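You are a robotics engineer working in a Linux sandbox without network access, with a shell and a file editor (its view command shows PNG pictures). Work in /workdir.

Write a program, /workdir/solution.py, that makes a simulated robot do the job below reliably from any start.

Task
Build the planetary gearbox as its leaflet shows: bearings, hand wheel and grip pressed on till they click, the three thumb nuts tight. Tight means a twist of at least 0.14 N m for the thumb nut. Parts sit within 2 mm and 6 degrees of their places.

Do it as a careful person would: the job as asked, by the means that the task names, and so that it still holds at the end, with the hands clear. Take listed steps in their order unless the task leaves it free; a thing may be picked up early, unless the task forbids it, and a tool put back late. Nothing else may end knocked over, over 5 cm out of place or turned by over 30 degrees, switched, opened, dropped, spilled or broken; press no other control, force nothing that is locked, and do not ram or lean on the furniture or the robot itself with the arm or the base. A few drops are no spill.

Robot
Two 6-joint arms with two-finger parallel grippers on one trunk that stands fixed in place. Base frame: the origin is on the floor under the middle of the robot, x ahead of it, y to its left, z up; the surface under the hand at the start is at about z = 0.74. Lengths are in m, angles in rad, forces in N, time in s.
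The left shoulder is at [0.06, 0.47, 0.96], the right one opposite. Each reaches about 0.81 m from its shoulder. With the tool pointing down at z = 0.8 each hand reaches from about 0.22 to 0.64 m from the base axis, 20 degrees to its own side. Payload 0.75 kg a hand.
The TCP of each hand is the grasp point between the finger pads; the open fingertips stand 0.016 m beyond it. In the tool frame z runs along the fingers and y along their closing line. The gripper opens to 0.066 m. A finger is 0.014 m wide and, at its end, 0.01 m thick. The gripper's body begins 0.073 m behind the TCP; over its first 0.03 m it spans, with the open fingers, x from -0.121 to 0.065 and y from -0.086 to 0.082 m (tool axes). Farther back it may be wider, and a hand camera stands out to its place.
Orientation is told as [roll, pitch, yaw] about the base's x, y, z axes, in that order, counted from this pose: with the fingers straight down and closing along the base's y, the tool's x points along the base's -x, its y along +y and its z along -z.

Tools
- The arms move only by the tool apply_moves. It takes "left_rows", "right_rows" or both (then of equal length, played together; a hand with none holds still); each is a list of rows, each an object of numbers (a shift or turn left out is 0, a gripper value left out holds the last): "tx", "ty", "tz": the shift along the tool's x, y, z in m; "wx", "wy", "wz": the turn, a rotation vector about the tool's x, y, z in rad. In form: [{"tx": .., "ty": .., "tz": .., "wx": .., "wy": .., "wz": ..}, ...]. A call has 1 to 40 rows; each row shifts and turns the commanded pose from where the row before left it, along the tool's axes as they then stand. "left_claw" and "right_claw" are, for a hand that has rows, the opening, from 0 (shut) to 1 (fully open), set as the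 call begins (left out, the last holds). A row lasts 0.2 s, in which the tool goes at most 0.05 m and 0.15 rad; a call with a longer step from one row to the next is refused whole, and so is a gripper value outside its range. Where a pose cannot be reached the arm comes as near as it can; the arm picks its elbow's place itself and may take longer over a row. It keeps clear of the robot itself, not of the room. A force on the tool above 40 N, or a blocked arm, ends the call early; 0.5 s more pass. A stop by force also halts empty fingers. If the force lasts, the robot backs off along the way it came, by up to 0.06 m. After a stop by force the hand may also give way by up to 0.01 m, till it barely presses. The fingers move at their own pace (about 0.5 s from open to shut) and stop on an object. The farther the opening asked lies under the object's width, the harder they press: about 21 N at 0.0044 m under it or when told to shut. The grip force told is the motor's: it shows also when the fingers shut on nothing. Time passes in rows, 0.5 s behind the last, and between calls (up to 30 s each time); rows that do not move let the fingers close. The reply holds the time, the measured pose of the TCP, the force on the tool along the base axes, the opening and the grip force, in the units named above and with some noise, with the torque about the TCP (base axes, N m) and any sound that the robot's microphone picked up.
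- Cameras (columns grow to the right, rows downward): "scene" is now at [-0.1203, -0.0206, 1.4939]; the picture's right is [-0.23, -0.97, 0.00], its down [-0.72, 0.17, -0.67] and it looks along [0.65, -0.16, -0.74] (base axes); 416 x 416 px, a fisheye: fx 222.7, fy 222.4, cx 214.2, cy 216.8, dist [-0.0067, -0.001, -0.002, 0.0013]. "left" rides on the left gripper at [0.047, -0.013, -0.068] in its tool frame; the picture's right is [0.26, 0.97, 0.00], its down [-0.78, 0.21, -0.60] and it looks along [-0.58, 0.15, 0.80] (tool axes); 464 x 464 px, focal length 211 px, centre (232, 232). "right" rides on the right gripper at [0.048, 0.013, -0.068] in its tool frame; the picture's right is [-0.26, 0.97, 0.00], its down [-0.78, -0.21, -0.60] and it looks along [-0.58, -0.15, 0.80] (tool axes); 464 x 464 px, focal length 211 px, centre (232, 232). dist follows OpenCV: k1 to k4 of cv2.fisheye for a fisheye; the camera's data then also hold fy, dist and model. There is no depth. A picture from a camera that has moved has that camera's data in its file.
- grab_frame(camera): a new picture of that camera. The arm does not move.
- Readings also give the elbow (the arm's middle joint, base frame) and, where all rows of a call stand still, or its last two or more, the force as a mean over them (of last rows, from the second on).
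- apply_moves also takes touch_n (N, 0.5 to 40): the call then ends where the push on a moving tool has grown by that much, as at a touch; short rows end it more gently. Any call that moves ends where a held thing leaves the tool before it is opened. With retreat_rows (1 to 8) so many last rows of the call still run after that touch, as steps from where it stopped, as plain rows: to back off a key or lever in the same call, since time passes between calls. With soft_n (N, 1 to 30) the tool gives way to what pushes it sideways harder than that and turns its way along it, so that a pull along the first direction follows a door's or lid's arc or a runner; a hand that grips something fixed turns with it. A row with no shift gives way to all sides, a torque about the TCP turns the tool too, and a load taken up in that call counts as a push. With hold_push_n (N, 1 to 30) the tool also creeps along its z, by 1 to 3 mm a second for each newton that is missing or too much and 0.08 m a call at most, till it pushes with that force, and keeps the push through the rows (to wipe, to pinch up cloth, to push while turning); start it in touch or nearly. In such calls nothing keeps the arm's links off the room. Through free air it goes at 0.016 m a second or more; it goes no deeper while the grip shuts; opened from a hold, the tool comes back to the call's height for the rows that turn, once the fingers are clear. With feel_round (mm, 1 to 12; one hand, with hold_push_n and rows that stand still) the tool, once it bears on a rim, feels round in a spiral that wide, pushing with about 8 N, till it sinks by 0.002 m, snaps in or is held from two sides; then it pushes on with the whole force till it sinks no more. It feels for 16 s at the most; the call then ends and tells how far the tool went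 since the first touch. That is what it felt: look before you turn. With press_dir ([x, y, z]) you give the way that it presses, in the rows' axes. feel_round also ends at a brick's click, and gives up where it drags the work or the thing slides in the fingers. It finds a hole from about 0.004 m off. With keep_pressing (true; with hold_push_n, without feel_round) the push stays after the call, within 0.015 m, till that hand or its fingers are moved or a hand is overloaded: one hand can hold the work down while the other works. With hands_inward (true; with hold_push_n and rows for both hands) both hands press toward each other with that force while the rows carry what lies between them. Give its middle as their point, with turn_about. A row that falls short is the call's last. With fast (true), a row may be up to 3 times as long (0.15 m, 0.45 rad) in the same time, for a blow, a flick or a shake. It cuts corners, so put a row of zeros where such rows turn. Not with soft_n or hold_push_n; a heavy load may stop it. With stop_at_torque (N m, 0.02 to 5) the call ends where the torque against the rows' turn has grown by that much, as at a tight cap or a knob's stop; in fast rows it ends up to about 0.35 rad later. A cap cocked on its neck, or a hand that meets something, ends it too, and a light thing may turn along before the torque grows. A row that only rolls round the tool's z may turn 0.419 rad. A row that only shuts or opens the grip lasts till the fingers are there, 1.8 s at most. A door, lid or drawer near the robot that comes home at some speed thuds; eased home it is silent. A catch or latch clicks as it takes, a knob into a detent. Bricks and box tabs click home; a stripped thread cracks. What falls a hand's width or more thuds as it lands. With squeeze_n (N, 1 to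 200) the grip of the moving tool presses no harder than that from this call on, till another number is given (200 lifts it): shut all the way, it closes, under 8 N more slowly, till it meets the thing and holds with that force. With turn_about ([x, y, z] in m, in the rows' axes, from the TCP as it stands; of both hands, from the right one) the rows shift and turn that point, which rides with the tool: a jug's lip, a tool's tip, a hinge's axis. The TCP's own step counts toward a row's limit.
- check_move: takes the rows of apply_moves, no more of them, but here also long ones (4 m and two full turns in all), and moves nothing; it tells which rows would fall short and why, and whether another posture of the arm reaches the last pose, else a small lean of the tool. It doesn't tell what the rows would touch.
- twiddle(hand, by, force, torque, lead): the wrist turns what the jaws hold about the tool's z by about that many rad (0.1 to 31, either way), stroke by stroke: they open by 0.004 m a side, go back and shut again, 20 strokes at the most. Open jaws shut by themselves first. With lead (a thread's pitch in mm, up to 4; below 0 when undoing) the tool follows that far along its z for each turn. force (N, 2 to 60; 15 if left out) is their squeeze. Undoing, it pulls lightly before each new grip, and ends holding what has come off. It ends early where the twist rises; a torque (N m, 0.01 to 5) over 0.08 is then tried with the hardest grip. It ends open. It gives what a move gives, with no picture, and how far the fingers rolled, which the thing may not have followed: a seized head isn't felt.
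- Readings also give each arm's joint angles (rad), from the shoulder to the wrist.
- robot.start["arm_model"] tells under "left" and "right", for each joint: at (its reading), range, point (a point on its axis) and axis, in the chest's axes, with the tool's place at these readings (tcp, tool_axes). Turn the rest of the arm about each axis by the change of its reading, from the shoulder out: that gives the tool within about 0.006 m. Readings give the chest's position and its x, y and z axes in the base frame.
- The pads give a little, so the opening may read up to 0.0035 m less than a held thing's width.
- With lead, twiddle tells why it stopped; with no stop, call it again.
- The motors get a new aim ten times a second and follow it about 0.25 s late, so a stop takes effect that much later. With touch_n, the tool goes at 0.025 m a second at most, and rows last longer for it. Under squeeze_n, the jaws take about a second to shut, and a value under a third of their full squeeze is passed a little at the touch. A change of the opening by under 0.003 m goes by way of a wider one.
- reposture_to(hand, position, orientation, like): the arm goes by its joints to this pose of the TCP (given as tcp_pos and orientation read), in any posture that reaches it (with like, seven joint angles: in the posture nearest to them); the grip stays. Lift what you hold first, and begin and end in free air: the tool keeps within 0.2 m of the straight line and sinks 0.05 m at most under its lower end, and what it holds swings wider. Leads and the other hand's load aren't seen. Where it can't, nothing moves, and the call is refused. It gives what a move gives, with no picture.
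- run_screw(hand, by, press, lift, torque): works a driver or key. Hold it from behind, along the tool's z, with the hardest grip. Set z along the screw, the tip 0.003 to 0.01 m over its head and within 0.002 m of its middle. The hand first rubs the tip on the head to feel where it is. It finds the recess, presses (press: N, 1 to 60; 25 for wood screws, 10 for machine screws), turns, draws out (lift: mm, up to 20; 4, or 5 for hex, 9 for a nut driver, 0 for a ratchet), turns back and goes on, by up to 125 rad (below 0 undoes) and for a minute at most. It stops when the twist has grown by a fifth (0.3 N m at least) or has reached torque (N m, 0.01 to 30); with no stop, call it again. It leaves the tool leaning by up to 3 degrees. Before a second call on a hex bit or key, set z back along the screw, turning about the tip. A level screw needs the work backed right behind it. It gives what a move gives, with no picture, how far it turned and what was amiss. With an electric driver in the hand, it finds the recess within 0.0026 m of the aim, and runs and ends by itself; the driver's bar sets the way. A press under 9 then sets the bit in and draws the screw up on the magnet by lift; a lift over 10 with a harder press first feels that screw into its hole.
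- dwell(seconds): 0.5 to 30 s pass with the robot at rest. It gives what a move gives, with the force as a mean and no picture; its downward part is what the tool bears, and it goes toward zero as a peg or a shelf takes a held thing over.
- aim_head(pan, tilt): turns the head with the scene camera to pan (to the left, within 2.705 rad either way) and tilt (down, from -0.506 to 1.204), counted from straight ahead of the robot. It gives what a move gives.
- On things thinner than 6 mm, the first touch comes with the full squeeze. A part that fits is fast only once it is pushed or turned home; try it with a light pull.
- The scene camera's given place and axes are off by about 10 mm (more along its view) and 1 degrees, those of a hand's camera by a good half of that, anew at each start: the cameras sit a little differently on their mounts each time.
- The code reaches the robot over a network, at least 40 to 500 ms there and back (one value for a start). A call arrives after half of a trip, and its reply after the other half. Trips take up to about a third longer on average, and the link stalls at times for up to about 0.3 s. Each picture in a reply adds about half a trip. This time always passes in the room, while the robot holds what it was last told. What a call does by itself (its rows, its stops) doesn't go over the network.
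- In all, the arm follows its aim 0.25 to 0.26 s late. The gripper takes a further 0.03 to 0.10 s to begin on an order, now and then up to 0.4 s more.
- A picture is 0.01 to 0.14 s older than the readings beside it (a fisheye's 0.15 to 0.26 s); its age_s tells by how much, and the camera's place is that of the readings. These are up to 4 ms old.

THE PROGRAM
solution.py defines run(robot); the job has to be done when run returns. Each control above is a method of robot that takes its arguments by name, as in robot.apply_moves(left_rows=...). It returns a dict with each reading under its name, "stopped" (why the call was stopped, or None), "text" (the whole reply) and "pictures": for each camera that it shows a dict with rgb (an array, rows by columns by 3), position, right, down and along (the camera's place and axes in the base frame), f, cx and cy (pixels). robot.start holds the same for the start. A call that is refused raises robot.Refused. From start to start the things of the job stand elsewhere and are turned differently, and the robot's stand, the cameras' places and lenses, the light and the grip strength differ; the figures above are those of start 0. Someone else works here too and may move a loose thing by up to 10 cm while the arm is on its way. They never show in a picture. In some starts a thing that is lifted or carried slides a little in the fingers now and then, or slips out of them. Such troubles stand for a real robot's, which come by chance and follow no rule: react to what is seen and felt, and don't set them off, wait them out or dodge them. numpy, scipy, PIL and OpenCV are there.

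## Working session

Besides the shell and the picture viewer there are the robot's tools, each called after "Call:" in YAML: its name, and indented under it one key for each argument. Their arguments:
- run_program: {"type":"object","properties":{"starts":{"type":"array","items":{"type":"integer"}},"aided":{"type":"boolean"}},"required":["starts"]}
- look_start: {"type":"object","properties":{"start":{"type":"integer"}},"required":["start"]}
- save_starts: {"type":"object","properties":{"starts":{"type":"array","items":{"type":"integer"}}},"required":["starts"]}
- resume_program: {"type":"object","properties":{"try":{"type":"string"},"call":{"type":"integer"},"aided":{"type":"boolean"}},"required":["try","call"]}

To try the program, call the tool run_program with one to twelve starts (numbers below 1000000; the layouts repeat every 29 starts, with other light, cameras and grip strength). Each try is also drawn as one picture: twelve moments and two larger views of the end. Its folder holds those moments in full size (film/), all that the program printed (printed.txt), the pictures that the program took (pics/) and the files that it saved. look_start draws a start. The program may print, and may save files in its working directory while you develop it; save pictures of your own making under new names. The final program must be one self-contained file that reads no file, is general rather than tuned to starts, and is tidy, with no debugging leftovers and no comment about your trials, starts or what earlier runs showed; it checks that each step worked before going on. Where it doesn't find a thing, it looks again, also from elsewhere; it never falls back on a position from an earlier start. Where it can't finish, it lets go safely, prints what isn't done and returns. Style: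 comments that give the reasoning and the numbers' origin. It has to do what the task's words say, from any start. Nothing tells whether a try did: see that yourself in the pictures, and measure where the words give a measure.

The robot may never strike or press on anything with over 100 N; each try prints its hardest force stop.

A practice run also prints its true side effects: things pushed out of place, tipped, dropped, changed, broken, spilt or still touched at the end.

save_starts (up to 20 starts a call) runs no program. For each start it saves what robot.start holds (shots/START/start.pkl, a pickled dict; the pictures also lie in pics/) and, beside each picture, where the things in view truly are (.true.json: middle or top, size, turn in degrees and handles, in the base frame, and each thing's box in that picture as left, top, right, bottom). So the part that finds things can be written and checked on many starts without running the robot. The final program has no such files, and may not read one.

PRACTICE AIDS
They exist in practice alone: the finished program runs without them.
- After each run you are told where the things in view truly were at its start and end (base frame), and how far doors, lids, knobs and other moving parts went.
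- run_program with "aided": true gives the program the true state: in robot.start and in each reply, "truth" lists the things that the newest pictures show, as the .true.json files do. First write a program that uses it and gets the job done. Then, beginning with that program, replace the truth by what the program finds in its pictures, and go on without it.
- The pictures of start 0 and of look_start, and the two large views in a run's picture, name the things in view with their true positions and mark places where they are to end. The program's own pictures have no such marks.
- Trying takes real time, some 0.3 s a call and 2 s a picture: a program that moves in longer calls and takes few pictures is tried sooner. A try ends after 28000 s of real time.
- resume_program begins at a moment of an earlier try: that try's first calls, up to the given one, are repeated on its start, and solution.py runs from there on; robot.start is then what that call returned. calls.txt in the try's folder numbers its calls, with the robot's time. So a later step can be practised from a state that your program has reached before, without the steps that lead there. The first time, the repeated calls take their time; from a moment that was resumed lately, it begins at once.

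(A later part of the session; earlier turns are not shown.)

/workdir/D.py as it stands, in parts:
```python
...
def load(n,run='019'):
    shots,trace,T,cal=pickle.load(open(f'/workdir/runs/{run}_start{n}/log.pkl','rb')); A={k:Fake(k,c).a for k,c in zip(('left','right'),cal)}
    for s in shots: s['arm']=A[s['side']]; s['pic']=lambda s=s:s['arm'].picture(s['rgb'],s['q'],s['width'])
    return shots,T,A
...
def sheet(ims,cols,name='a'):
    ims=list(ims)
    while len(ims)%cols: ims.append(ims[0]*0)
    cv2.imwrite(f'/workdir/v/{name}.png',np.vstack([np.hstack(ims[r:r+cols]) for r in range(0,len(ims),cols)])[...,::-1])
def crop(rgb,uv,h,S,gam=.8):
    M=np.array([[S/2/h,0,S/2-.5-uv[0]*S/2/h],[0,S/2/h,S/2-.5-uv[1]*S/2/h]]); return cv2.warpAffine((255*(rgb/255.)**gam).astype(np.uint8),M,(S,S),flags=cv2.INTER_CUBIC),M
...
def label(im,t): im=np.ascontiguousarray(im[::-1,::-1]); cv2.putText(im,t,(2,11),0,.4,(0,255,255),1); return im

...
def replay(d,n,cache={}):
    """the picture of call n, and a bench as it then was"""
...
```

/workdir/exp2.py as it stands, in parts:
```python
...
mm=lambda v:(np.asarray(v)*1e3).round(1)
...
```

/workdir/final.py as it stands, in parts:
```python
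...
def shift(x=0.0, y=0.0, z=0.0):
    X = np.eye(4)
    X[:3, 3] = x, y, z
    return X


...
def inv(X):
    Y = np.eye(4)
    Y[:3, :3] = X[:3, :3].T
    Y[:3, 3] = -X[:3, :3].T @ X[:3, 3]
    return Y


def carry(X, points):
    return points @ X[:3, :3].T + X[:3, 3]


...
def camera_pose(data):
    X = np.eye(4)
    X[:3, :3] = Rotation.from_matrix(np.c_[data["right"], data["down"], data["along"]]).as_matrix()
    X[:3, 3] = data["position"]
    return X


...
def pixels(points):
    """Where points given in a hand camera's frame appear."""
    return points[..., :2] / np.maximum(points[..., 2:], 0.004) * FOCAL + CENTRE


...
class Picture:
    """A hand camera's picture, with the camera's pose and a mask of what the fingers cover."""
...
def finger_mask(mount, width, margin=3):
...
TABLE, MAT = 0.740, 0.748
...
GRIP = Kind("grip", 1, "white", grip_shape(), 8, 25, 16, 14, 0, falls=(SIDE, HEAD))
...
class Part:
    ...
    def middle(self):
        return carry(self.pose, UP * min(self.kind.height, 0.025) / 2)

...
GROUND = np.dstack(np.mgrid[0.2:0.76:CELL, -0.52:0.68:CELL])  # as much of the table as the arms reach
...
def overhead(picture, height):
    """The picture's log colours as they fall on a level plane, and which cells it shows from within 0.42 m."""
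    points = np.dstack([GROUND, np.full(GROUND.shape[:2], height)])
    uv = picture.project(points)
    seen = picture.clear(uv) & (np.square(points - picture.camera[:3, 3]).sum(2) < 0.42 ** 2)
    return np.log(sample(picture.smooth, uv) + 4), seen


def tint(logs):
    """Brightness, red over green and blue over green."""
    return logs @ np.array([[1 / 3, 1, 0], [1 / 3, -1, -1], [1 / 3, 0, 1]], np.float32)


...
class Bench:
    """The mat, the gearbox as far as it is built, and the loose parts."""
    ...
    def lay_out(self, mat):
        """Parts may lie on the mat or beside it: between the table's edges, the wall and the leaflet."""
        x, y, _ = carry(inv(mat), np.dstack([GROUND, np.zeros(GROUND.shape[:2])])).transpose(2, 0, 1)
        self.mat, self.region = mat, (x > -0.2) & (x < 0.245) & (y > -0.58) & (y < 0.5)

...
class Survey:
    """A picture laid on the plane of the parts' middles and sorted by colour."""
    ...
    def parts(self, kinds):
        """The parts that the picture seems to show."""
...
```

View /workdir/runs/030_start225/film.png

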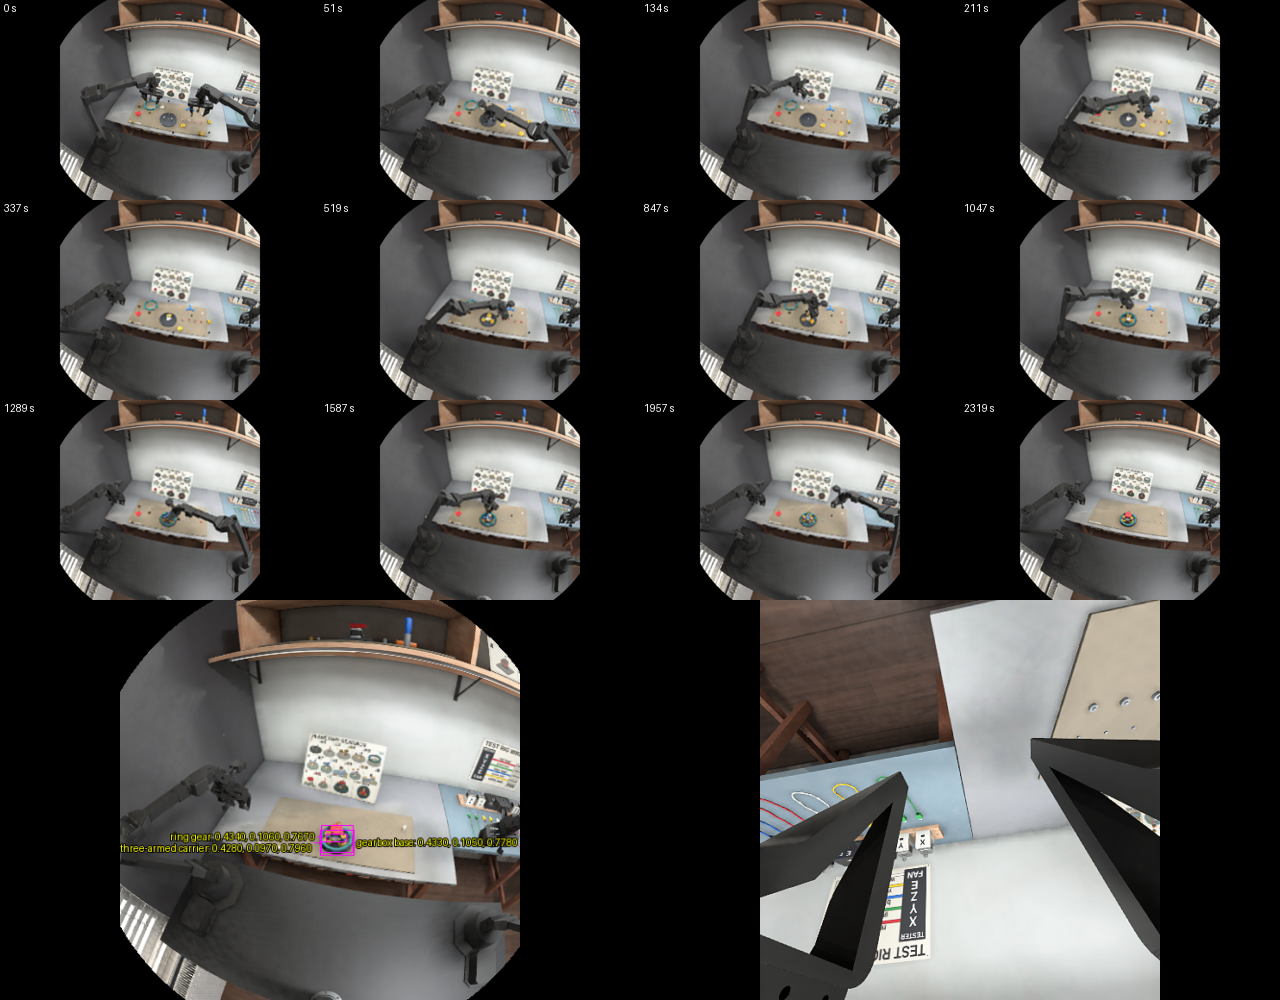

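```bash
cd /workdir && cat > t_g.py <<'EOF'
from D import *
import json
d='runs/030_start225/pics'; fs=sorted((f for f in glob.glob(d+'/*.png') if '/000_' not in f),key=lambda f:int(f.split('/')[-1].split('_')[0])); ims=[]
for f in fs:
    n=int(f.split('/')[-1].split('_')[0]); J=json.load(open(f[:-3]+'json')); C=camera_pose(J); P=np.array([.60,-.2,.755]); l=carry(inv(C),P); uv=pixels(l)
    if (n<70 or n>1150) and l[2]>0 and (np.abs(uv-232)<200).all() and l[2]<.33:
        im,M=crop(cv2.imread(f)[...,::-1],uv,110,260,1); ims.append(label(im,'%d %s %.2f'%(n,f.split('_')[-1][0],np.linalg.norm(l))))
print(len(ims),[int(f.split('/')[-1].split('_')[0]) for f in fs[-62:]]); sheet(ims[:21],7)
EOF
python3 t_g.py; cat src/e_calib.py | sed -n 1,122p
```

```text
22 [1230, 1233, 1237, 1241, 1246, 1248, 1256, 1263, 1270, 1275, 1277, 1279, 1281, 1283, 1285, 1287, 1289, 1291, 1293, 1295, 1297, 1306, 1308, 1310, 1312, 1314, 1316, 1318, 1320, 1322, 1324, 1326, 1328, 1333, 1335, 1337, 1339, 1341, 1343, 1345, 1347, 1349, 1351, 1353, 1355, 1363, 1365, 1367, 1369, 1371, 1373, 1375, 1377, 1379, 1381, 1383, 1385, 1389, 1394, 1401, 1405, 1409]


# ---------------------------------------------------------------- the table from above

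CELL = 1.5 * MM
GROUND = np.dstack(np.mgrid[0.2:0.76:CELL, -0.52:0.68:CELL])  # as much of the table as the arms reach
LEVEL, STILL = np.eye(3)[:2], np.zeros((1, 3))


def overhead(picture, height):
    """The picture's log colours as they fall on a level plane, and which cells it shows from within 0.42 m."""
    points = np.dstack([GROUND, np.full(GROUND.shape[:2], height)])
    uv = picture.project(points)
    seen = picture.clear(uv) & (np.square(points - picture.camera[:3, 3]).sum(2) < 0.42 ** 2)
    return np.log(sample(picture.smooth, uv) + 4), seen


def tint(logs):
    """Brightness, red over green and blue over green."""
    return logs @ np.array([[1 / 3, 1, 0], [1 / 3, -1, -1], [1 / 3, 0, 1]], np.float32)


def correlate(image, kernel):
    return cv2.filter2D(image.astype(np.float32), -1, kernel.astype(np.float32), borderType=cv2.BORDER_CONSTANT)


def spot_base(picture):
    """How much the picture shows a dark, even disc of the base's size on a warmer ground, and where."""
    logs, seen = (image[::3, ::3] for image in overhead(picture, MAT + 0.012))
    out = np.hypot(*np.mgrid[-23:24, -23:24]) * 3 * CELL
    disc, around = out < 0.06, (out > 0.085) & (out < 0.103)
    light, red, blue = tint(logs).transpose(2, 0, 1)
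    cold = 2 * (blue - red) - light

    def mean(image, kernel):
        return correlate(image * seen, kernel) / (correlate(seen, kernel) + 1)

    spread = np.sqrt(np.abs(mean(cold ** 2, disc) - mean(cold, disc) ** 2))
    shown = np.minimum(correlate(seen, disc) / disc.sum(), correlate(seen, around) / around.sum())
    score = (mean(cold, disc) - mean(cold, around) - spread) * (shown > 0.5) * shown
    return score.max(), GROUND[::3, ::3][np.unravel_index(score.argmax(), score.shape)]


# ---------------------------------------------------------------- calibration

def root(information, floor):
    """The matrix that scales a pose's error to unit size, given its information and a floor under its spread."""
    spread = np.linalg.inv(information + weights(1, 1, 1, 0.1, 0.1, 0.1)) + np.diag(np.square(floor))
    return np.linalg.cholesky(np.linalg.inv(spread)).T


def calibrate(arms, fingers, sightings, base):
    """Fit both arms' joint offsets, sag and camera mounts, and the base's place, to all sightings.

    fingers: for each arm, the camera's pose that a Fit of its fingers began from, and that Fit.
    sightings: (arm, joint readings, the camera's pose then assumed, the Fit of the base)."""
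    mounts = [inv(fit.pose) @ mount for mount, fit in fingers]
    finger_scales = [root(fit.information, [0.004] * 3 + [0.4 * MM, 0.04 * MM, 0.4 * MM]) for _, fit in fingers]
    scales = [root(fit.information, [0.003] * 3 + [0.4 * MM] * 3) for *_, fit in sightings]
    spread = np.r_[np.tile([0.04] * 6 + [0.02] * 2 + [0.03] * 3 + [0.01] * 3, 2), 1, 1, 1]

    def apply(x):
        for arm, mount, part in zip(arms, mounts, x[:28].reshape(2, 14)):
            arm.offsets, arm.sag, arm.mount = part[:6], part[6:8], nudge(np.eye(4), part[8:]) @ mount
        return nudge(base, [0, 0, x[28], x[29], x[30], 0])

    def misses(x):
        place = apply(x)
        parts = [scale @ gap(mount @ inv(arm.mount), fit.pose)
                 for arm, (mount, fit), scale in zip(arms, fingers, finger_scales)]
        parts += [scale @ gap(camera @ inv(arm.actual(q) @ arm.mount) @ place, fit.pose)
                  for (arm, q, camera, fit), scale in zip(sightings, scales)]
        return np.r_[np.concatenate(parts), x / spread]

    result = least_squares(misses, np.zeros(31), x_scale=0.01, loss="soft_l1", f_scale=2, ftol=1e-2)
    return apply(result.x), np.sqrt(np.square(result.fun[12:-31].reshape(-1, 6)).mean(1))


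def sight_base(picture, X):
    """Fit the base, which an uncalibrated camera may see 0.2 rad and a tenth of its distance from X.

    Its rim is sought first, as a step from dark to bright, and then the turn of its posts."""
    grey = np.log(cv2.GaussianBlur(picture.smooth.mean(2), (0, 0), 1.5) + 10)
    slope = [cv2.Scharr(grey, -1, *order) / 32 * (picture.covered == 0) for order in ((1, 0), (0, 1))]
    outline, seen, angle = Shape(), inv(picture.camera) @ X, np.arange(72) * np.pi / 36
    facing = polar(1, angle) @ inv(seen)[:2, 3] > 0.075  # there the outline is the rim's foot, elsewhere its top
    outline.add(np.c_[polar(75, angle), np.where(facing, 1, 12)], np.c_[polar(1, angle + np.pi / 2), 0 * angle], BRIGHT)
    rim = outline.marks
    normals = picture.trace(X, rim[:, 0], rim[:, 1])[1]
    aims = np.arange(-0.22, 0.22, 0.011)
    turns = np.array([turn(0, a) @ turn(1, b) for a in aims for b in aims])
    tries = np.vstack([turns @ shift(*(k * seen[:3, 3])) @ seen for k in np.arange(-3, 4) * 0.035])
    uv = pixels(rim[:, 0] @ tries[:, :3, :3].transpose(0, 2, 1) + tries[:, None, :3, 3])
    score = np.clip(sample(slope[0], uv) * normals[:, 0] + sample(slope[1], uv) * normals[:, 1], -0.02, 0.06).sum(1)
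    X = shift(*(picture.camera @ tries[score.argmax()] - X)[:3, 3]) @ X
    trust = weights(0.06, 0.06, 0.1, 0.02, 0.02, 0.02)
    X = picture.fit(outline, X, trust, (12, 8, 6, 4, 3)).pose
    spun = [X @ turn(2, spin) for spin in np.arange(-12, 12) * np.pi / 36]
    return max((picture.fit(BASE, Y, trust, (8, 6, 4, 3, 2, 2)) for Y in picture.search(BASE, spun, STILL, 3)),
               key=lambda fit: fit.share)


def measure_arms(arms, shots, fingers, base):
    """Calibrate on pictures of the base: (arm, rgb, joint readings, opening). Returns the base's pose, or None
    if the pictures do not agree on one."""
    fits = [sight_base(arm.picture(*shot), base) for arm, *shot in shots]
    yaw = np.angle(sum(fit.share ** 4 * np.exp(3j * heading(fit.pose[:, 0])) for fit in fits)) / 3
    base = shift(*base[:3, 3]) @ turn(2, yaw)
    for fit in fits:  # the base looks the same after a third of a turn
        off = wrap(heading(fit.pose[:, 0]) - yaw)
        fit.pose = fit.pose @ turn(2, wrap(off, 2 * np.pi / 3) - off)
        fit.share *= abs(wrap(off, 2 * np.pi / 3)) < 0.25
    for again in (True, True, False):
        used = [(arm, q, arm.actual(q) @ arm.mount, fit) for (arm, _, q, _), fit in zip(shots, fits) if fit.share > 0.6]
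        if len(used) < len(shots) / 2:
            return None
        base, misses = calibrate(arms, fingers, used, base)
        if again:
            trust = weights(0.015, 0.015, 0.015, 0.005, 0.005, 0.005)
            fits = [arm.picture(*shot).fit(BASE, base, trust, (5, 4, 3, 2, 2)) for arm, *shot in shots]
    agree = [sighting[0] for sighting, miss in zip(used, misses) if miss < 3.5]
    return base if min(agree.count(arm) for arm in arms) >= 5 else None
```

View /workdir/v/a.png

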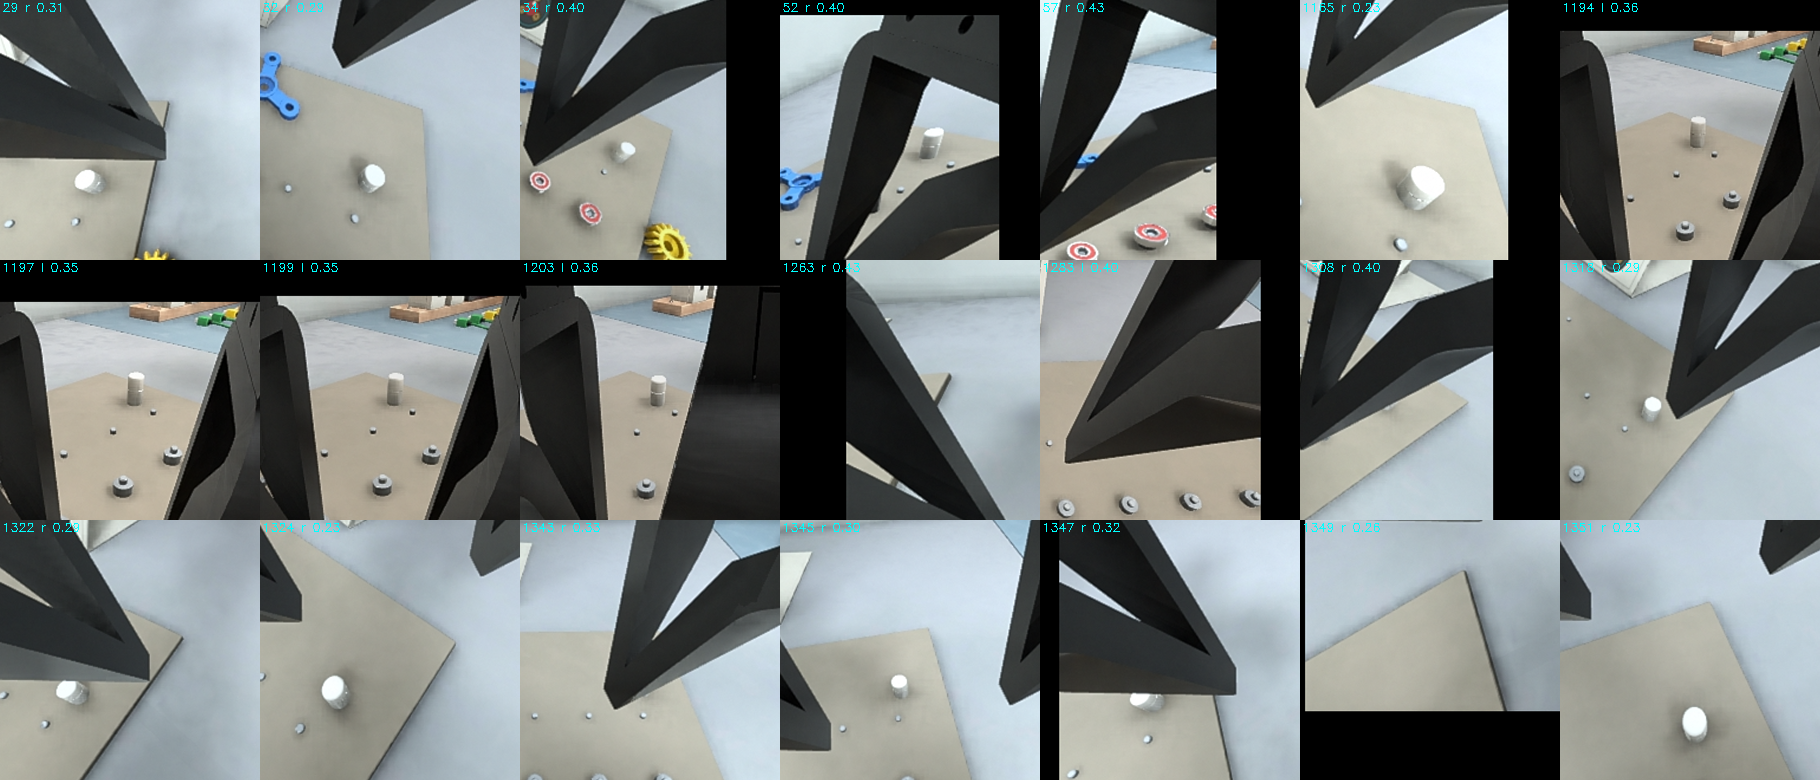

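```bash
cd /workdir && cat > t_g2.py <<'EOF'
from D import *
import json
d='runs/030_start225/pics'; ims=[]
for n in ('029','032','1165','1318','1324','1345','1351'):
    f=glob.glob(f'{d}/{n}_right.png')[0]; J=json.load(open(f[:-3]+'json')); C=camera_pose(J); rgb=cv2.imread(f)[...,::-1].copy()
    mount=replay('029_start221',[k for k,v in pickle.load(open('runs/029_start221/ctx.pkl','rb')).items() if v['side']=='right'][0])[2]['mount']
    p=Picture(rgb,C,finger_mask(mount,.066,12)); b=Bench(); b.base=shift(.433,.105,MAT); b.lay_out(shift(.49,.105,MAT))
    S=Survey(p,b); P=[q for q in S.parts([GRIP])]
    near=(np.hypot(*(GROUND-[.57,-.19]).transpose(2,0,1))<.04)&S.seen; logs,seen=overhead(p,S.HEIGHT); T=tint(logs); L=np.where(near&(S.inside>.015),T[...,0],0); i,j=np.unravel_index(L.argmax(),L.shape)
    g=S.seen&(S.inside>.03); print(n,'mat rgb',np.median(np.exp(logs[g])-4,0).round(),'top',(np.exp(logs[i,j])-4).round(),'tint diff',(T[i,j]-np.median(T[g],0)).round(2),[(mm(q.middle[:2]).tolist(),round(float(q.score),2)) for q in P if q.score>.2])
    w=np.s_[max(0,i-30):i+30,max(0,j-30):j+30]; a=(np.exp(logs[w])-4).clip(0,255).astype(np.uint8); m=a.copy(); m[S.masks['white'][w]]=(255,0,0); m[S.bands['white'][w]]=(0,0,255)
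    ims.append(np.vstack([cv2.resize(x,(240,240),interpolation=0) for x in (a,m)]))
sheet(ims,7)
EOF
python3 t_g2.py 2>&1 | tail -9
```

```text
029 mat rgb [186. 184. 170.] top [255. 255. 255.] tint diff [ 0.34 -0.    0.08] [([446.8, -420.1], 0.56), ([445.3, -419.4], 0.55)]
032 mat rgb [155. 156. 146.] top [242. 253. 255.] tint diff [ 0.49 -0.05  0.07] [([548.0, -188.5], 0.42), ([634.3, -204.9], 0.21), ([634.3, -225.4], 0.3)]
1165 mat rgb [182. 181. 167.] top [255. 255. 255.] tint diff [ 0.36 -0.    0.08] [([452.0, -80.5], 0.44), ([450.5, -28.0], 0.32), ([631.3, -224.6], 0.28)]
1318 mat rgb [160. 159. 147.] top [249. 255. 255.] tint diff [ 0.48 -0.03  0.08] [([449.0, -125.5], 0.27), ([449.0, -188.5], 0.46), ([543.5, -188.5], 0.38)]
1324 mat rgb [171. 171. 159.] top [251. 255. 255.] tint diff [ 0.41 -0.02  0.07] [([453.5, -136.0], 0.29), ([725.8, 17.9], 0.32), ([717.5, -1.0], 0.28)]
1345 mat rgb [177. 177. 165.] top [255. 255. 255.] tint diff [ 0.38 -0.    0.07] [([446.0, -73.0], 0.39), ([447.5, -179.5], 0.54), ([447.5, -127.0], 0.46), ([444.5, -16.0], 0.3)]
1351 mat rgb [165. 165. 154.] top [251. 255. 255.] tint diff [ 0.44 -0.02  0.07] []
```

View /workdir/v/a.png

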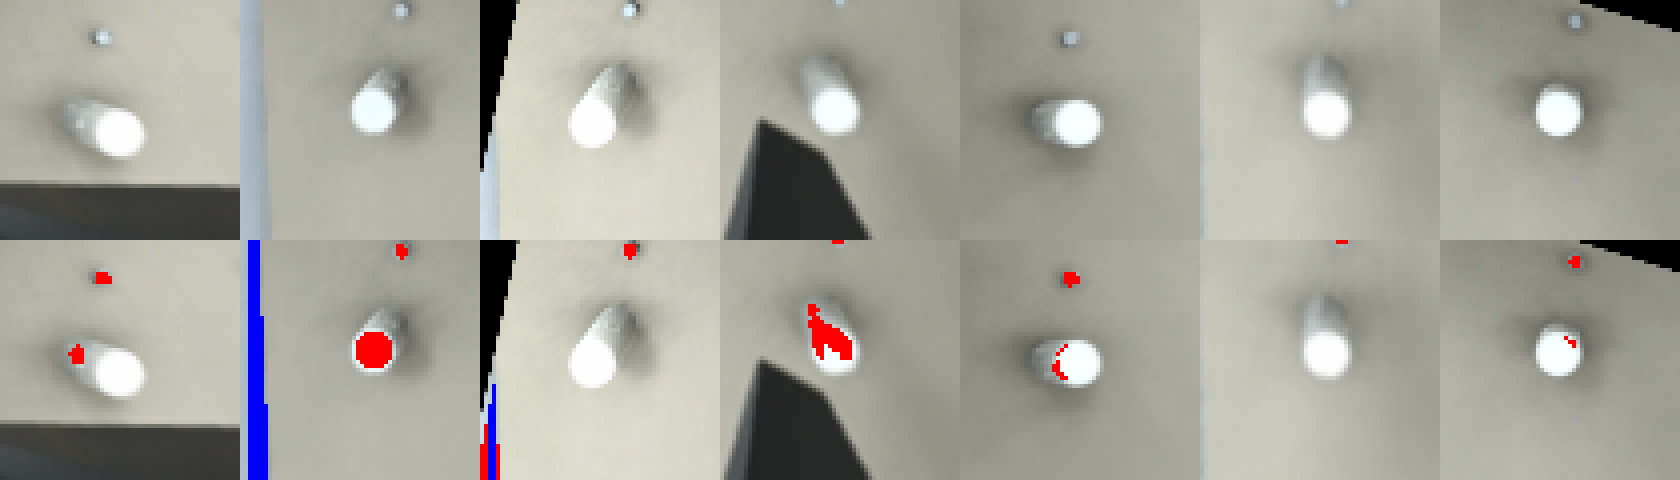

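```bash
cd /workdir; ls; ls runs | tail -15; diff <(cat /tmp/src_030/*.py) solution.py && echo same; diff -r src /tmp/src_030 && echo srcsame; wc -l solution.py
```

```text
D.py
__pycache__
an1.py
an2.py
an3.py
an4.py
an5.py
an6.py
an7.py
basefit.py
basefit2.py
basep.npy
both.sh
cal019.pkl
crop.py
d2.py
d3.py
d4.py
d5.py
data.py
dev.py
dims.py
drop.py
ed.py
ev.py
exp.py
exp2.py
final.py
fing.npz
fing.py
fing2.py
fing3.py
harness.py
kin.py
kinfit.py
lg.py
lib0.py
lib1.py
mk.sh
mock0.py
mock1.py
mock2.py
mock3.py
mont.py
ov.py
ov2.py
ov3.py
ov4.py
ovb.py
ovl.py
pics
plot.py
prof.py
rp.py
runs
sd.py
shots
shots_view.py
shp.py
sm.py
sol018.py
solution.py
src
start0
t1.py
t2.py
t3.py
t_b.py
t_base.py
t_bear.py
t_bj.py
t_c.py
t_chk.py
t_chk2.py
t_ck.py
t_dr.py
t_far.py
t_fd.py
t_fi.py
t_fr.py
t_g.py
t_g2.py
t_h.py
t_l.py
t_l2.py
t_lb.py
t_lo.py
t_loc.py
t_ls.py
t_lv.py
t_ly.py
t_m.py
t_mx.py
t_n.py
t_nf.py
t_nl.py
t_nm.py
t_nt.py
t_p.py
t_post.py
t_pr.py
t_reach.py
t_reg.py
t_ring.py
t_rm.py
t_sb.py
t_sg.py
t_sh.py
t_sh2.py
t_sl.py
t_sp.py
t_sp2.py
t_spot.py
t_st.py
t_su.py
t_sun.py
t_sun2.py
t_sv.py
t_tamp.py
t_tr.py
t_v.py
t_yaw.py
t_yaw2.py
teeth_old.txt
tile.py
tomo.py
tr.py
tt.py
v
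029_start221
029_start222
029_start223
030_start224
030_start225
030_start226
030_start227
030_start228
030_start229
030_start230
030_start231
030_start232
030_start233
030_start234
030_start235
same
srcsame
2260 solution.py
```

```bash
cd /workdir; cat src/g_find.py; cat t_g2.py; cat ed.py; cat mk.sh
```

```text
# ---------------------------------------------------------------- finding the mat and the parts

TABLE_TINT = np.array([0.09, -0.06, 0.12])  # the grey table beside the tan mat, as tint() tells them


def find_mat(shots, base):
    """The rectangle that holds the most of the colour that lies round the base."""
    out = np.linalg.norm(GROUND - base[:2, 3], axis=2)
    votes, views = np.zeros(out.shape), np.full(out.shape, 0.1)
    for group in shots:  # each camera has its own colour cast
        maps = (overhead(arm.picture(*shot), MAT) for arm, *shot in group)
        maps = [(logs[..., 0] - logs[..., 2], seen) for logs, seen in maps]
        tan = np.median(np.concatenate([warm[seen & (out > 0.085) & (out < 0.105)] for warm, seen in maps]))
        for warm, seen in maps:
            votes += seen * np.clip(1 + 2 * (warm - tan) / (TABLE_TINT[2] - TABLE_TINT[1]), -1, 1)
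            views += seen
    found, offsets = [], np.dstack(np.mgrid[-70:71, -130:131]) * 2 * CELL
    for yaw in np.arange(-0.2, 0.2, 0.006):
        inside = (np.abs(offsets @ turn(2, yaw)[:2, :2]) < MAT_SIZE / 2).all(2)
        score = correlate((votes / views)[::2, ::2], inside / inside.sum())
        found.append((score.max(), yaw, GROUND[::2, ::2][np.unravel_index(score.argmax(), score.shape)]))
    _, yaw, middle = max(found, key=lambda rectangle: rectangle[0])
    return shift(*middle, MAT) @ turn(2, yaw)


class Survey:
    """A picture laid on the plane of the parts' middles and sorted by colour."""

    HEIGHT = MAT + 6 * MM

    def __init__(self, picture, bench):
        self.eye, self.bench = picture.camera[:3, 3], bench
        logs, seen = overhead(picture, self.HEIGHT)
        below = self.onto(np.dstack([GROUND, np.full(seen.shape, self.HEIGHT)]), MAT)
        self.inside = bench.inside(np.dstack([below, np.zeros(seen.shape)]))
        self.seen = seen & bench.region & ~self.paint(bench.gearbox, bench.base, 4 * MM)
        ground = self.seen & (self.inside > -0.03)
        tints = tint(logs)
        plain = tints - (self.inside < 0)[..., None] * TABLE_TINT
        usual = np.median(plain[ground][::5], axis=0) if ground.any() else np.zeros(3)
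        # The light falls unevenly, so brightness counts from the middle value within 45 mm.
        coarse = np.where(self.seen, plain[..., 0] - usual[0], 0)[::4, ::4]
        local = cv2.medianBlur(np.clip(128 + 100 * coarse, 78, 178).astype(np.uint8), 15) / 100 - 1.28
        light = plain[..., 0] - usual[0] - cv2.resize(local, seen.shape[::-1])
        _, red, blue = (tints - usual).transpose(2, 0, 1)
        on_mat = self.inside > 3 * MM
        grey = (np.abs(red + 0.06) < 0.12) & (np.abs(blue - 0.11) < 0.12) & (blue - red > 0.11 * on_mat)
        seal = ((red > 0.17) & (blue > -0.1)).astype(np.uint8)
        # Each limit lies about midway between the part's colour and the nearest other, as the pictures show them.
        masks = {
            "gold": (blue < -0.3) | (blue < -0.1) & (light > 0.35),
            "red": (red > 0.45) & (blue > -0.15),
            "seal": cv2.dilate(cv2.morphologyEx(seal, cv2.MORPH_CLOSE, np.ones((9, 9))), np.ones((3, 3))) > 0,
            "teal": (red < -0.35) & (blue < -0.55 * red),
            "blue": (red < -0.12) & (blue > 0.28) & (blue > -0.55 * red),
            "black": (light < np.select([~on_mat, grey], [-0.35, -0.2], -0.6)) & (blue > -0.1) & (np.abs(red) < 0.25),
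            "white": grey & ((light > 0.2) | on_mat & (light > -0.15))}
        # The mat's side, its shadow and the floor beyond the table are dark bands along the mat, over 60 mm long. The
        # label near its edge is a white one, once the letters are filled in.
        ends = (np.round(20 + np.outer((-20, 20), axis)).astype(int).tolist() for axis in bench.mat[1::-1, :2].T)
        lines = [cv2.line(np.zeros((41, 41), np.uint8), *pair, 1) for pair in ends]
        label = (masks["white"] & seen & (np.abs(self.inside - 0.012) < 0.016)).view(np.uint8)
        self.bands = {}
        for colour, mask in (("black", (masks["black"] & seen).view(np.uint8)),
                             ("white", cv2.morphologyEx(label, cv2.MORPH_CLOSE, np.ones((5, 5))))):
            self.bands[colour] = self.seen & np.any([cv2.morphologyEx(mask, cv2.MORPH_OPEN, line) for line in lines], 0)
            masks[colour] &= ~self.bands[colour]
        self.masks = {colour: mask & self.seen for colour, mask in masks.items()}
        self.colours, self.shown = masks, seen  # with the gearbox left in

    def onto(self, points, height):
        """Where the rays to these points meet a level plane."""
        return self.eye[:2] + (points - self.eye)[..., :2] * (height - self.eye[2]) / (points - self.eye)[..., 2:]

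    def paint(self, shape, X, margin=0.0, corner=(0, 0), size=GROUND.shape[:2]):
        """The cells that a shape at X covers, in a window of the plane."""
        def fill(circles, value):
            cells = (self.onto(carry(X, circles), self.HEIGHT) - GROUND[0, 0]) / CELL - corner
            cv2.fillConvexPoly(mask, cv2.convexHull(np.round(8 * cells[:, ::-1]).astype(np.int32)), value, shift=3)

        mask, circle = np.zeros(size, np.uint8), np.c_[polar(1, YAWS[::2]), np.zeros(18)]
        for x, y, low, high, radius, bore in shape.solids:
            fill(np.vstack([circle * (radius + margin - CELL / 2) + [x, y, z] for z in (low, high)]), 1)
            if shape is RING.shape:  # only the ring's bore is wide enough to show the ground
                fill(circle * bore + [x, y, (low + high) / 2], 0)
        return mask > 0

    def fill(self, part):
        """How much of a part's silhouette has its colour."""
        body = self.paint(part.kind.shape, part.pose) & self.shown
        return (self.colours[part.kind.colour] & body).sum() / (body.sum() + 1)

    def match(self, kind, X, reach):
        """Slide a part's silhouette by up to that many cells: its colour should fill it and end at it. Returns the
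        best agreement (1 at most), the pose there, and the share of the silhouette that the picture shows."""
        half = int((kind.radius + 0.8 * kind.height) / CELL) + 6
        middle = np.round((self.onto(X[:3, 3], self.HEIGHT) - GROUND[0, 0]) / CELL).astype(int)
        body = self.paint(kind.shape, X, corner=middle - half, size=(2 * half + 1,) * 2)
        out = cv2.distanceTransform((~body).view(np.uint8), cv2.DIST_L2, 3)
        rim = (out > 1.5) & (out < 5.5)
        window = np.float32([[1, 0, half + reach - middle[1]], [0, 1, half + reach - middle[0]]])
        colour, seen, bands = (cv2.warpAffine(mask.view(np.uint8), window, (2 * (half + reach) + 1,) * 2, flags=0)
                               for mask in (self.masks[kind.colour], self.seen, self.bands.get(kind.colour, self.seen)))
        fill, edge = (np.float32(area / (area.sum() + 1)) for area in (body, rim))
        score = cv2.matchTemplate(np.float32(np.where(seen, colour, 0.3)), fill - 1.5 * edge, cv2.TM_CCORR)
        if kind.colour in self.bands:  # a band of its colour may hide a piece of it
            score += 0.5 * cv2.matchTemplate(np.float32(bands), fill, cv2.TM_CCORR)
        i, j = np.unravel_index(score.argmax(), score.shape)
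        shown = (seen[i:i + len(body), j:j + len(body)] * body).sum() / (body.sum() + 1)
        drawn = carry(inv(self.bench.mat), X[:3, 3])[0] > 0.2  # from there on, the leaflet's drawings mimic parts
        return score[i, j] - 0.2 * drawn, shift((i - reach) * CELL, (j - reach) * CELL) @ X, shown

    def patches(self, kind):
        """The middles of the few patches of a kind's colour that are most nearly of its size."""
        cells = int((kind.radius + 0.016) / (2 * CELL))
        out = np.hypot(*np.mgrid[-cells:cells + 1, -cells:cells + 1]) * 2 * CELL - kind.radius
        disc, rim = out < 0, (out > 6 * MM) & (out < 15 * MM)
        mask = cv2.blur(self.masks[kind.colour].astype(np.float32), (3, 3))[::2, ::2]
        score = correlate(mask, disc / disc.sum() - 1.5 * rim / rim.sum())
        for peg in self.bench.pegs * (kind is not BEARING):  # a bare peg looks much like the grip
            score[np.square(GROUND[::2, ::2] - peg[:2]).sum(2) < 0.015 ** 2] = 0
        for _ in range(kind.count + 3):
            point = GROUND[::2, ::2][np.unravel_index(score.argmax(), score.shape)]
            if score.max() < (0.1 if kind.radius > 0.04 else 0.25):  # ring and carrier fill a third of their disc
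                break
            score[np.square(GROUND[::2, ::2] - point).sum(2) < (kind.radius + 8 * MM) ** 2] = 0
            yield point

    def parts(self, kinds):
        """The parts that the picture seems to show."""
        found = []
        for kind in kinds:
            for point in self.patches(kind):
                tries = [self.match(kind, X, 4 + int(kind.radius / 0.005))
                         for X in self.bench.attitudes(kind, point, coarse=True)]
                score, X, _ = max(tries, key=lambda guess: guess[0] - 0.05 * (tilt(guess[1]) > 1))
                score, X, _ = self.match(kind, self.bench.settle(kind, X), 3)
                found.append(Part(kind, X, score, np.linalg.norm(X[:3, 3] - self.eye)))
        return found


def note(picture, bench):
    """Bring the loose parts and the bare ground up to date with a picture; the nearer picture counts."""
    survey, fitted = Survey(picture, bench), [seat.kind for seat in bench.fitted]
    parts = survey.parts([kind for kind in KINDS if fitted.count(kind) < kind.count])
    for part in bench.loose:
        score, X, shown = survey.match(part.kind, part.pose, 8)
        distance = np.linalg.norm(X[:3, 3] - survey.eye)
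        if shown > 0.9 and (distance < part.distance + 0.02 or score < 0.1 and distance < 0.3):
            part = Part(part.kind, X, score, distance)
        parts.append(part)
    bench.loose = []
    for part in sorted(parts, key=lambda part: -part.score):
        # Bits of a large part look like small ones, so a doubtful small part leaves room for a larger.
        taken = [other for other in bench.loose if other.score > 0.8 or other.kind.radius >= part.kind.radius]
        taken += [mirage for mirage in bench.mirages if mirage.kind is part.kind and part.score < 0.8]
        wanted = part.score > 0.3 and sum(other.kind is part.kind for other in bench.loose) < part.kind.count + 3
        if wanted and not any(part.overlaps(other) for other in taken):
            bench.loose.append(part)
    near = survey.seen & (np.square(GROUND - survey.eye[:2]).sum(2) < 0.22 ** 2)
    clutter = cv2.morphologyEx(np.any(list(survey.masks.values()), 0).view(np.uint8), cv2.MORPH_OPEN, np.ones((2, 2)))
    for part in bench.loose:
        if part.score > 0.7:
            clutter[survey.paint(part.kind.shape, part.pose, 3 * MM)] = 0
    bench.clutter[near] = clutter[near]


def locate(picture, part, bench):
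    """Fit a part near where it was thought to be, however it rests. A doubtful one may be half shadow."""
    kind, others = part.kind, bench.things(part.middle, 0.06, part)
    poses, fits = bench.attitudes(kind, part.middle), []
    around = lattice(6 * MM if part.score > 0.7 else 13 * MM, 1 * MM, LEVEL)
    for low, high in ((-1, 0.01), (0.01, 1), (1, 3), (3, 4)):  # level, leaning, on its side, on its head
        group = [X for X in poses if low < tilt(X) <= high]
        for X in picture.search(kind.shape, group, around, 3, others) if group else ():
            sway = 0.08 if high == 1 else 0.01
            trust = weights(sway, sway, 0.1, 3 * MM, 3 * MM, 2 * MM + kind.perch)
            fit = picture.fit(kind.shape, bench.settle(kind, X), trust, (4, 3, 2, 2), others)
            if not fits or abs(tilt(fit.pose) - tilt(X)) < 0.2:  # it cannot rest at a tilt between these
                fits.append(fit)
    # Parts mostly stand level, so a picture has to speak clearly for anything else.
    return max(fits, key=lambda fit: fit.support * (1 - 0.1 * (tilt(fit.pose) > 0.09) - 0.1 * (tilt(fit.pose) > 2.6)))


def fallen(views, kind, bench):
    """The pose of a part that lies on the gearbox but on no pin, or None; poses and cameras are in the base's frame.
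    One picture leaves its distance open, so each guess is slid along its ray to where the others agree. The
    gearbox's own edges can mimic up to 0.3 of a part's."""
    others, half = [(bench.gearbox, np.eye(4))], min(kind.height, 0.025) / 2
    slopes = np.arange(1, 5 if kind in (SPACER, BEARING) else 8) * np.pi / 8
    rests = [turn(2, yaw) @ turn(1, slope) @ shift(z=-half)
             for slope, yaw in [(0, 0), (HEAD, 0)] + [(slope, yaw) for slope in slopes for yaw in YAWS[::3]]]
    tops = [0.019] + [0.053] * any(seat.kind is CARRIER for seat in bench.fitted)
    loose, firm = weights(0.15, 0.15, 0.15, *[4 * MM] * 3), weights(0.03, 0.03, 0.03, *[0.7 * MM] * 3)

    def off_pins(X):
        return np.linalg.norm(carry(X, UP * half)[:2] - np.r_[POSTS * MM, [(0, 0)]], axis=1).min() > 6 * MM

    guesses, found = [], [(0.35, None)]
    for view, top, tile in product(views[:2], tops, lattice(0.048, 0.048, LEVEL)):
        poses = [shift(*tile[:2], top - lowest(kind, X)) @ X for X in rests]
        for X in view.search(kind.shape, poses, lattice(0.024, 2 * MM, LEVEL), 5):
            guesses.append((view.fit(kind.shape, X, loose, (3, 2, 2)), view))
    guesses = sorted((guess for guess in guesses if off_pins(guess[0].pose)), key=lambda guess: -guess[0].support)
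    for fit, view in guesses[:25]:
        ray = np.outer(np.arange(-0.1, 0.1, 0.005), carry(fit.pose, UP * half) - view.camera[:3, 3])
        (X,), trust = views[view is views[0]].search(kind.shape, [fit.pose], ray, 1), loose
        for picture in views:
            fit = picture.fit(kind.shape, X, trust, (3, 2, 2), others)
            X, trust = fit.pose, trust + fit.information / 4
        support = sum(max(0, picture.fit(kind.shape, X, firm, (2, 2), others).support) for picture in views)
        whole = sum(len(picture.marks(kind.shape, X, ())) for picture in views)
        found.append((off_pins(X) * support / max(1, whole), X))
    return max(found, key=lambda guess: guess[0])[1]
from D import *
import json
d='runs/030_start225/pics'; ims=[]
for n in ('029','032','1165','1318','1324','1345','1351'):
    f=glob.glob(f'{d}/{n}_right.png')[0]; J=json.load(open(f[:-3]+'json')); C=camera_pose(J); rgb=cv2.imread(f)[...,::-1].copy()
    mount=replay('029_start221',[k for k,v in pickle.load(open('runs/029_start221/ctx.pkl','rb')).items() if v['side']=='right'][0])[2]['mount']
    p=Picture(rgb,C,finger_mask(mount,.066,12)); b=Bench(); b.base=shift(.433,.105,MAT); b.lay_out(shift(.49,.105,MAT))
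    S=Survey(p,b); P=[q for q in S.parts([GRIP])]
    near=(np.hypot(*(GROUND-[.57,-.19]).transpose(2,0,1))<.04)&S.seen; logs,seen=overhead(p,S.HEIGHT); T=tint(logs); L=np.where(near&(S.inside>.015),T[...,0],0); i,j=np.unravel_index(L.argmax(),L.shape)
    g=S.seen&(S.inside>.03); print(n,'mat rgb',np.median(np.exp(logs[g])-4,0).round(),'top',(np.exp(logs[i,j])-4).round(),'tint diff',(T[i,j]-np.median(T[g],0)).round(2),[(mm(q.middle[:2]).tolist(),round(float(q.score),2)) for q in P if q.score>.2])
    w=np.s_[max(0,i-30):i+30,max(0,j-30):j+30]; a=(np.exp(logs[w])-4).clip(0,255).astype(np.uint8); m=a.copy(); m[S.masks['white'][w]]=(255,0,0); m[S.bands['white'][w]]=(0,0,255)
    ims.append(np.vstack([cv2.resize(x,(240,240),interpolation=0) for x in (a,m)]))
sheet(ims,7)
def sub(f,a,b):
    s=open(f).read(); assert s.count(a)==1,(f,a,s.count(a)); open(f,'w').write(s.replace(a,b))
def between(f,a,b,new):
    s=open(f).read(); i=s.index(a); j=s.index(b,i); open(f,'w').write(s[:i]+new+s[j:])
A,B,C,D,E,F,G,H=['/workdir/src/'+x for x in('a_geom.py','b_arm.py','c_vision.py','d_shapes.py','e_calib.py','f_plan.py','g_find.py','h_job.py')]
#!/bin/sh
# final.py = the self-contained program
cd /workdir; cat src/*.py > final.py; python3 -m pyflakes final.py 2>&1 | head; python3 -c "import final"; wc -l final.py
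```

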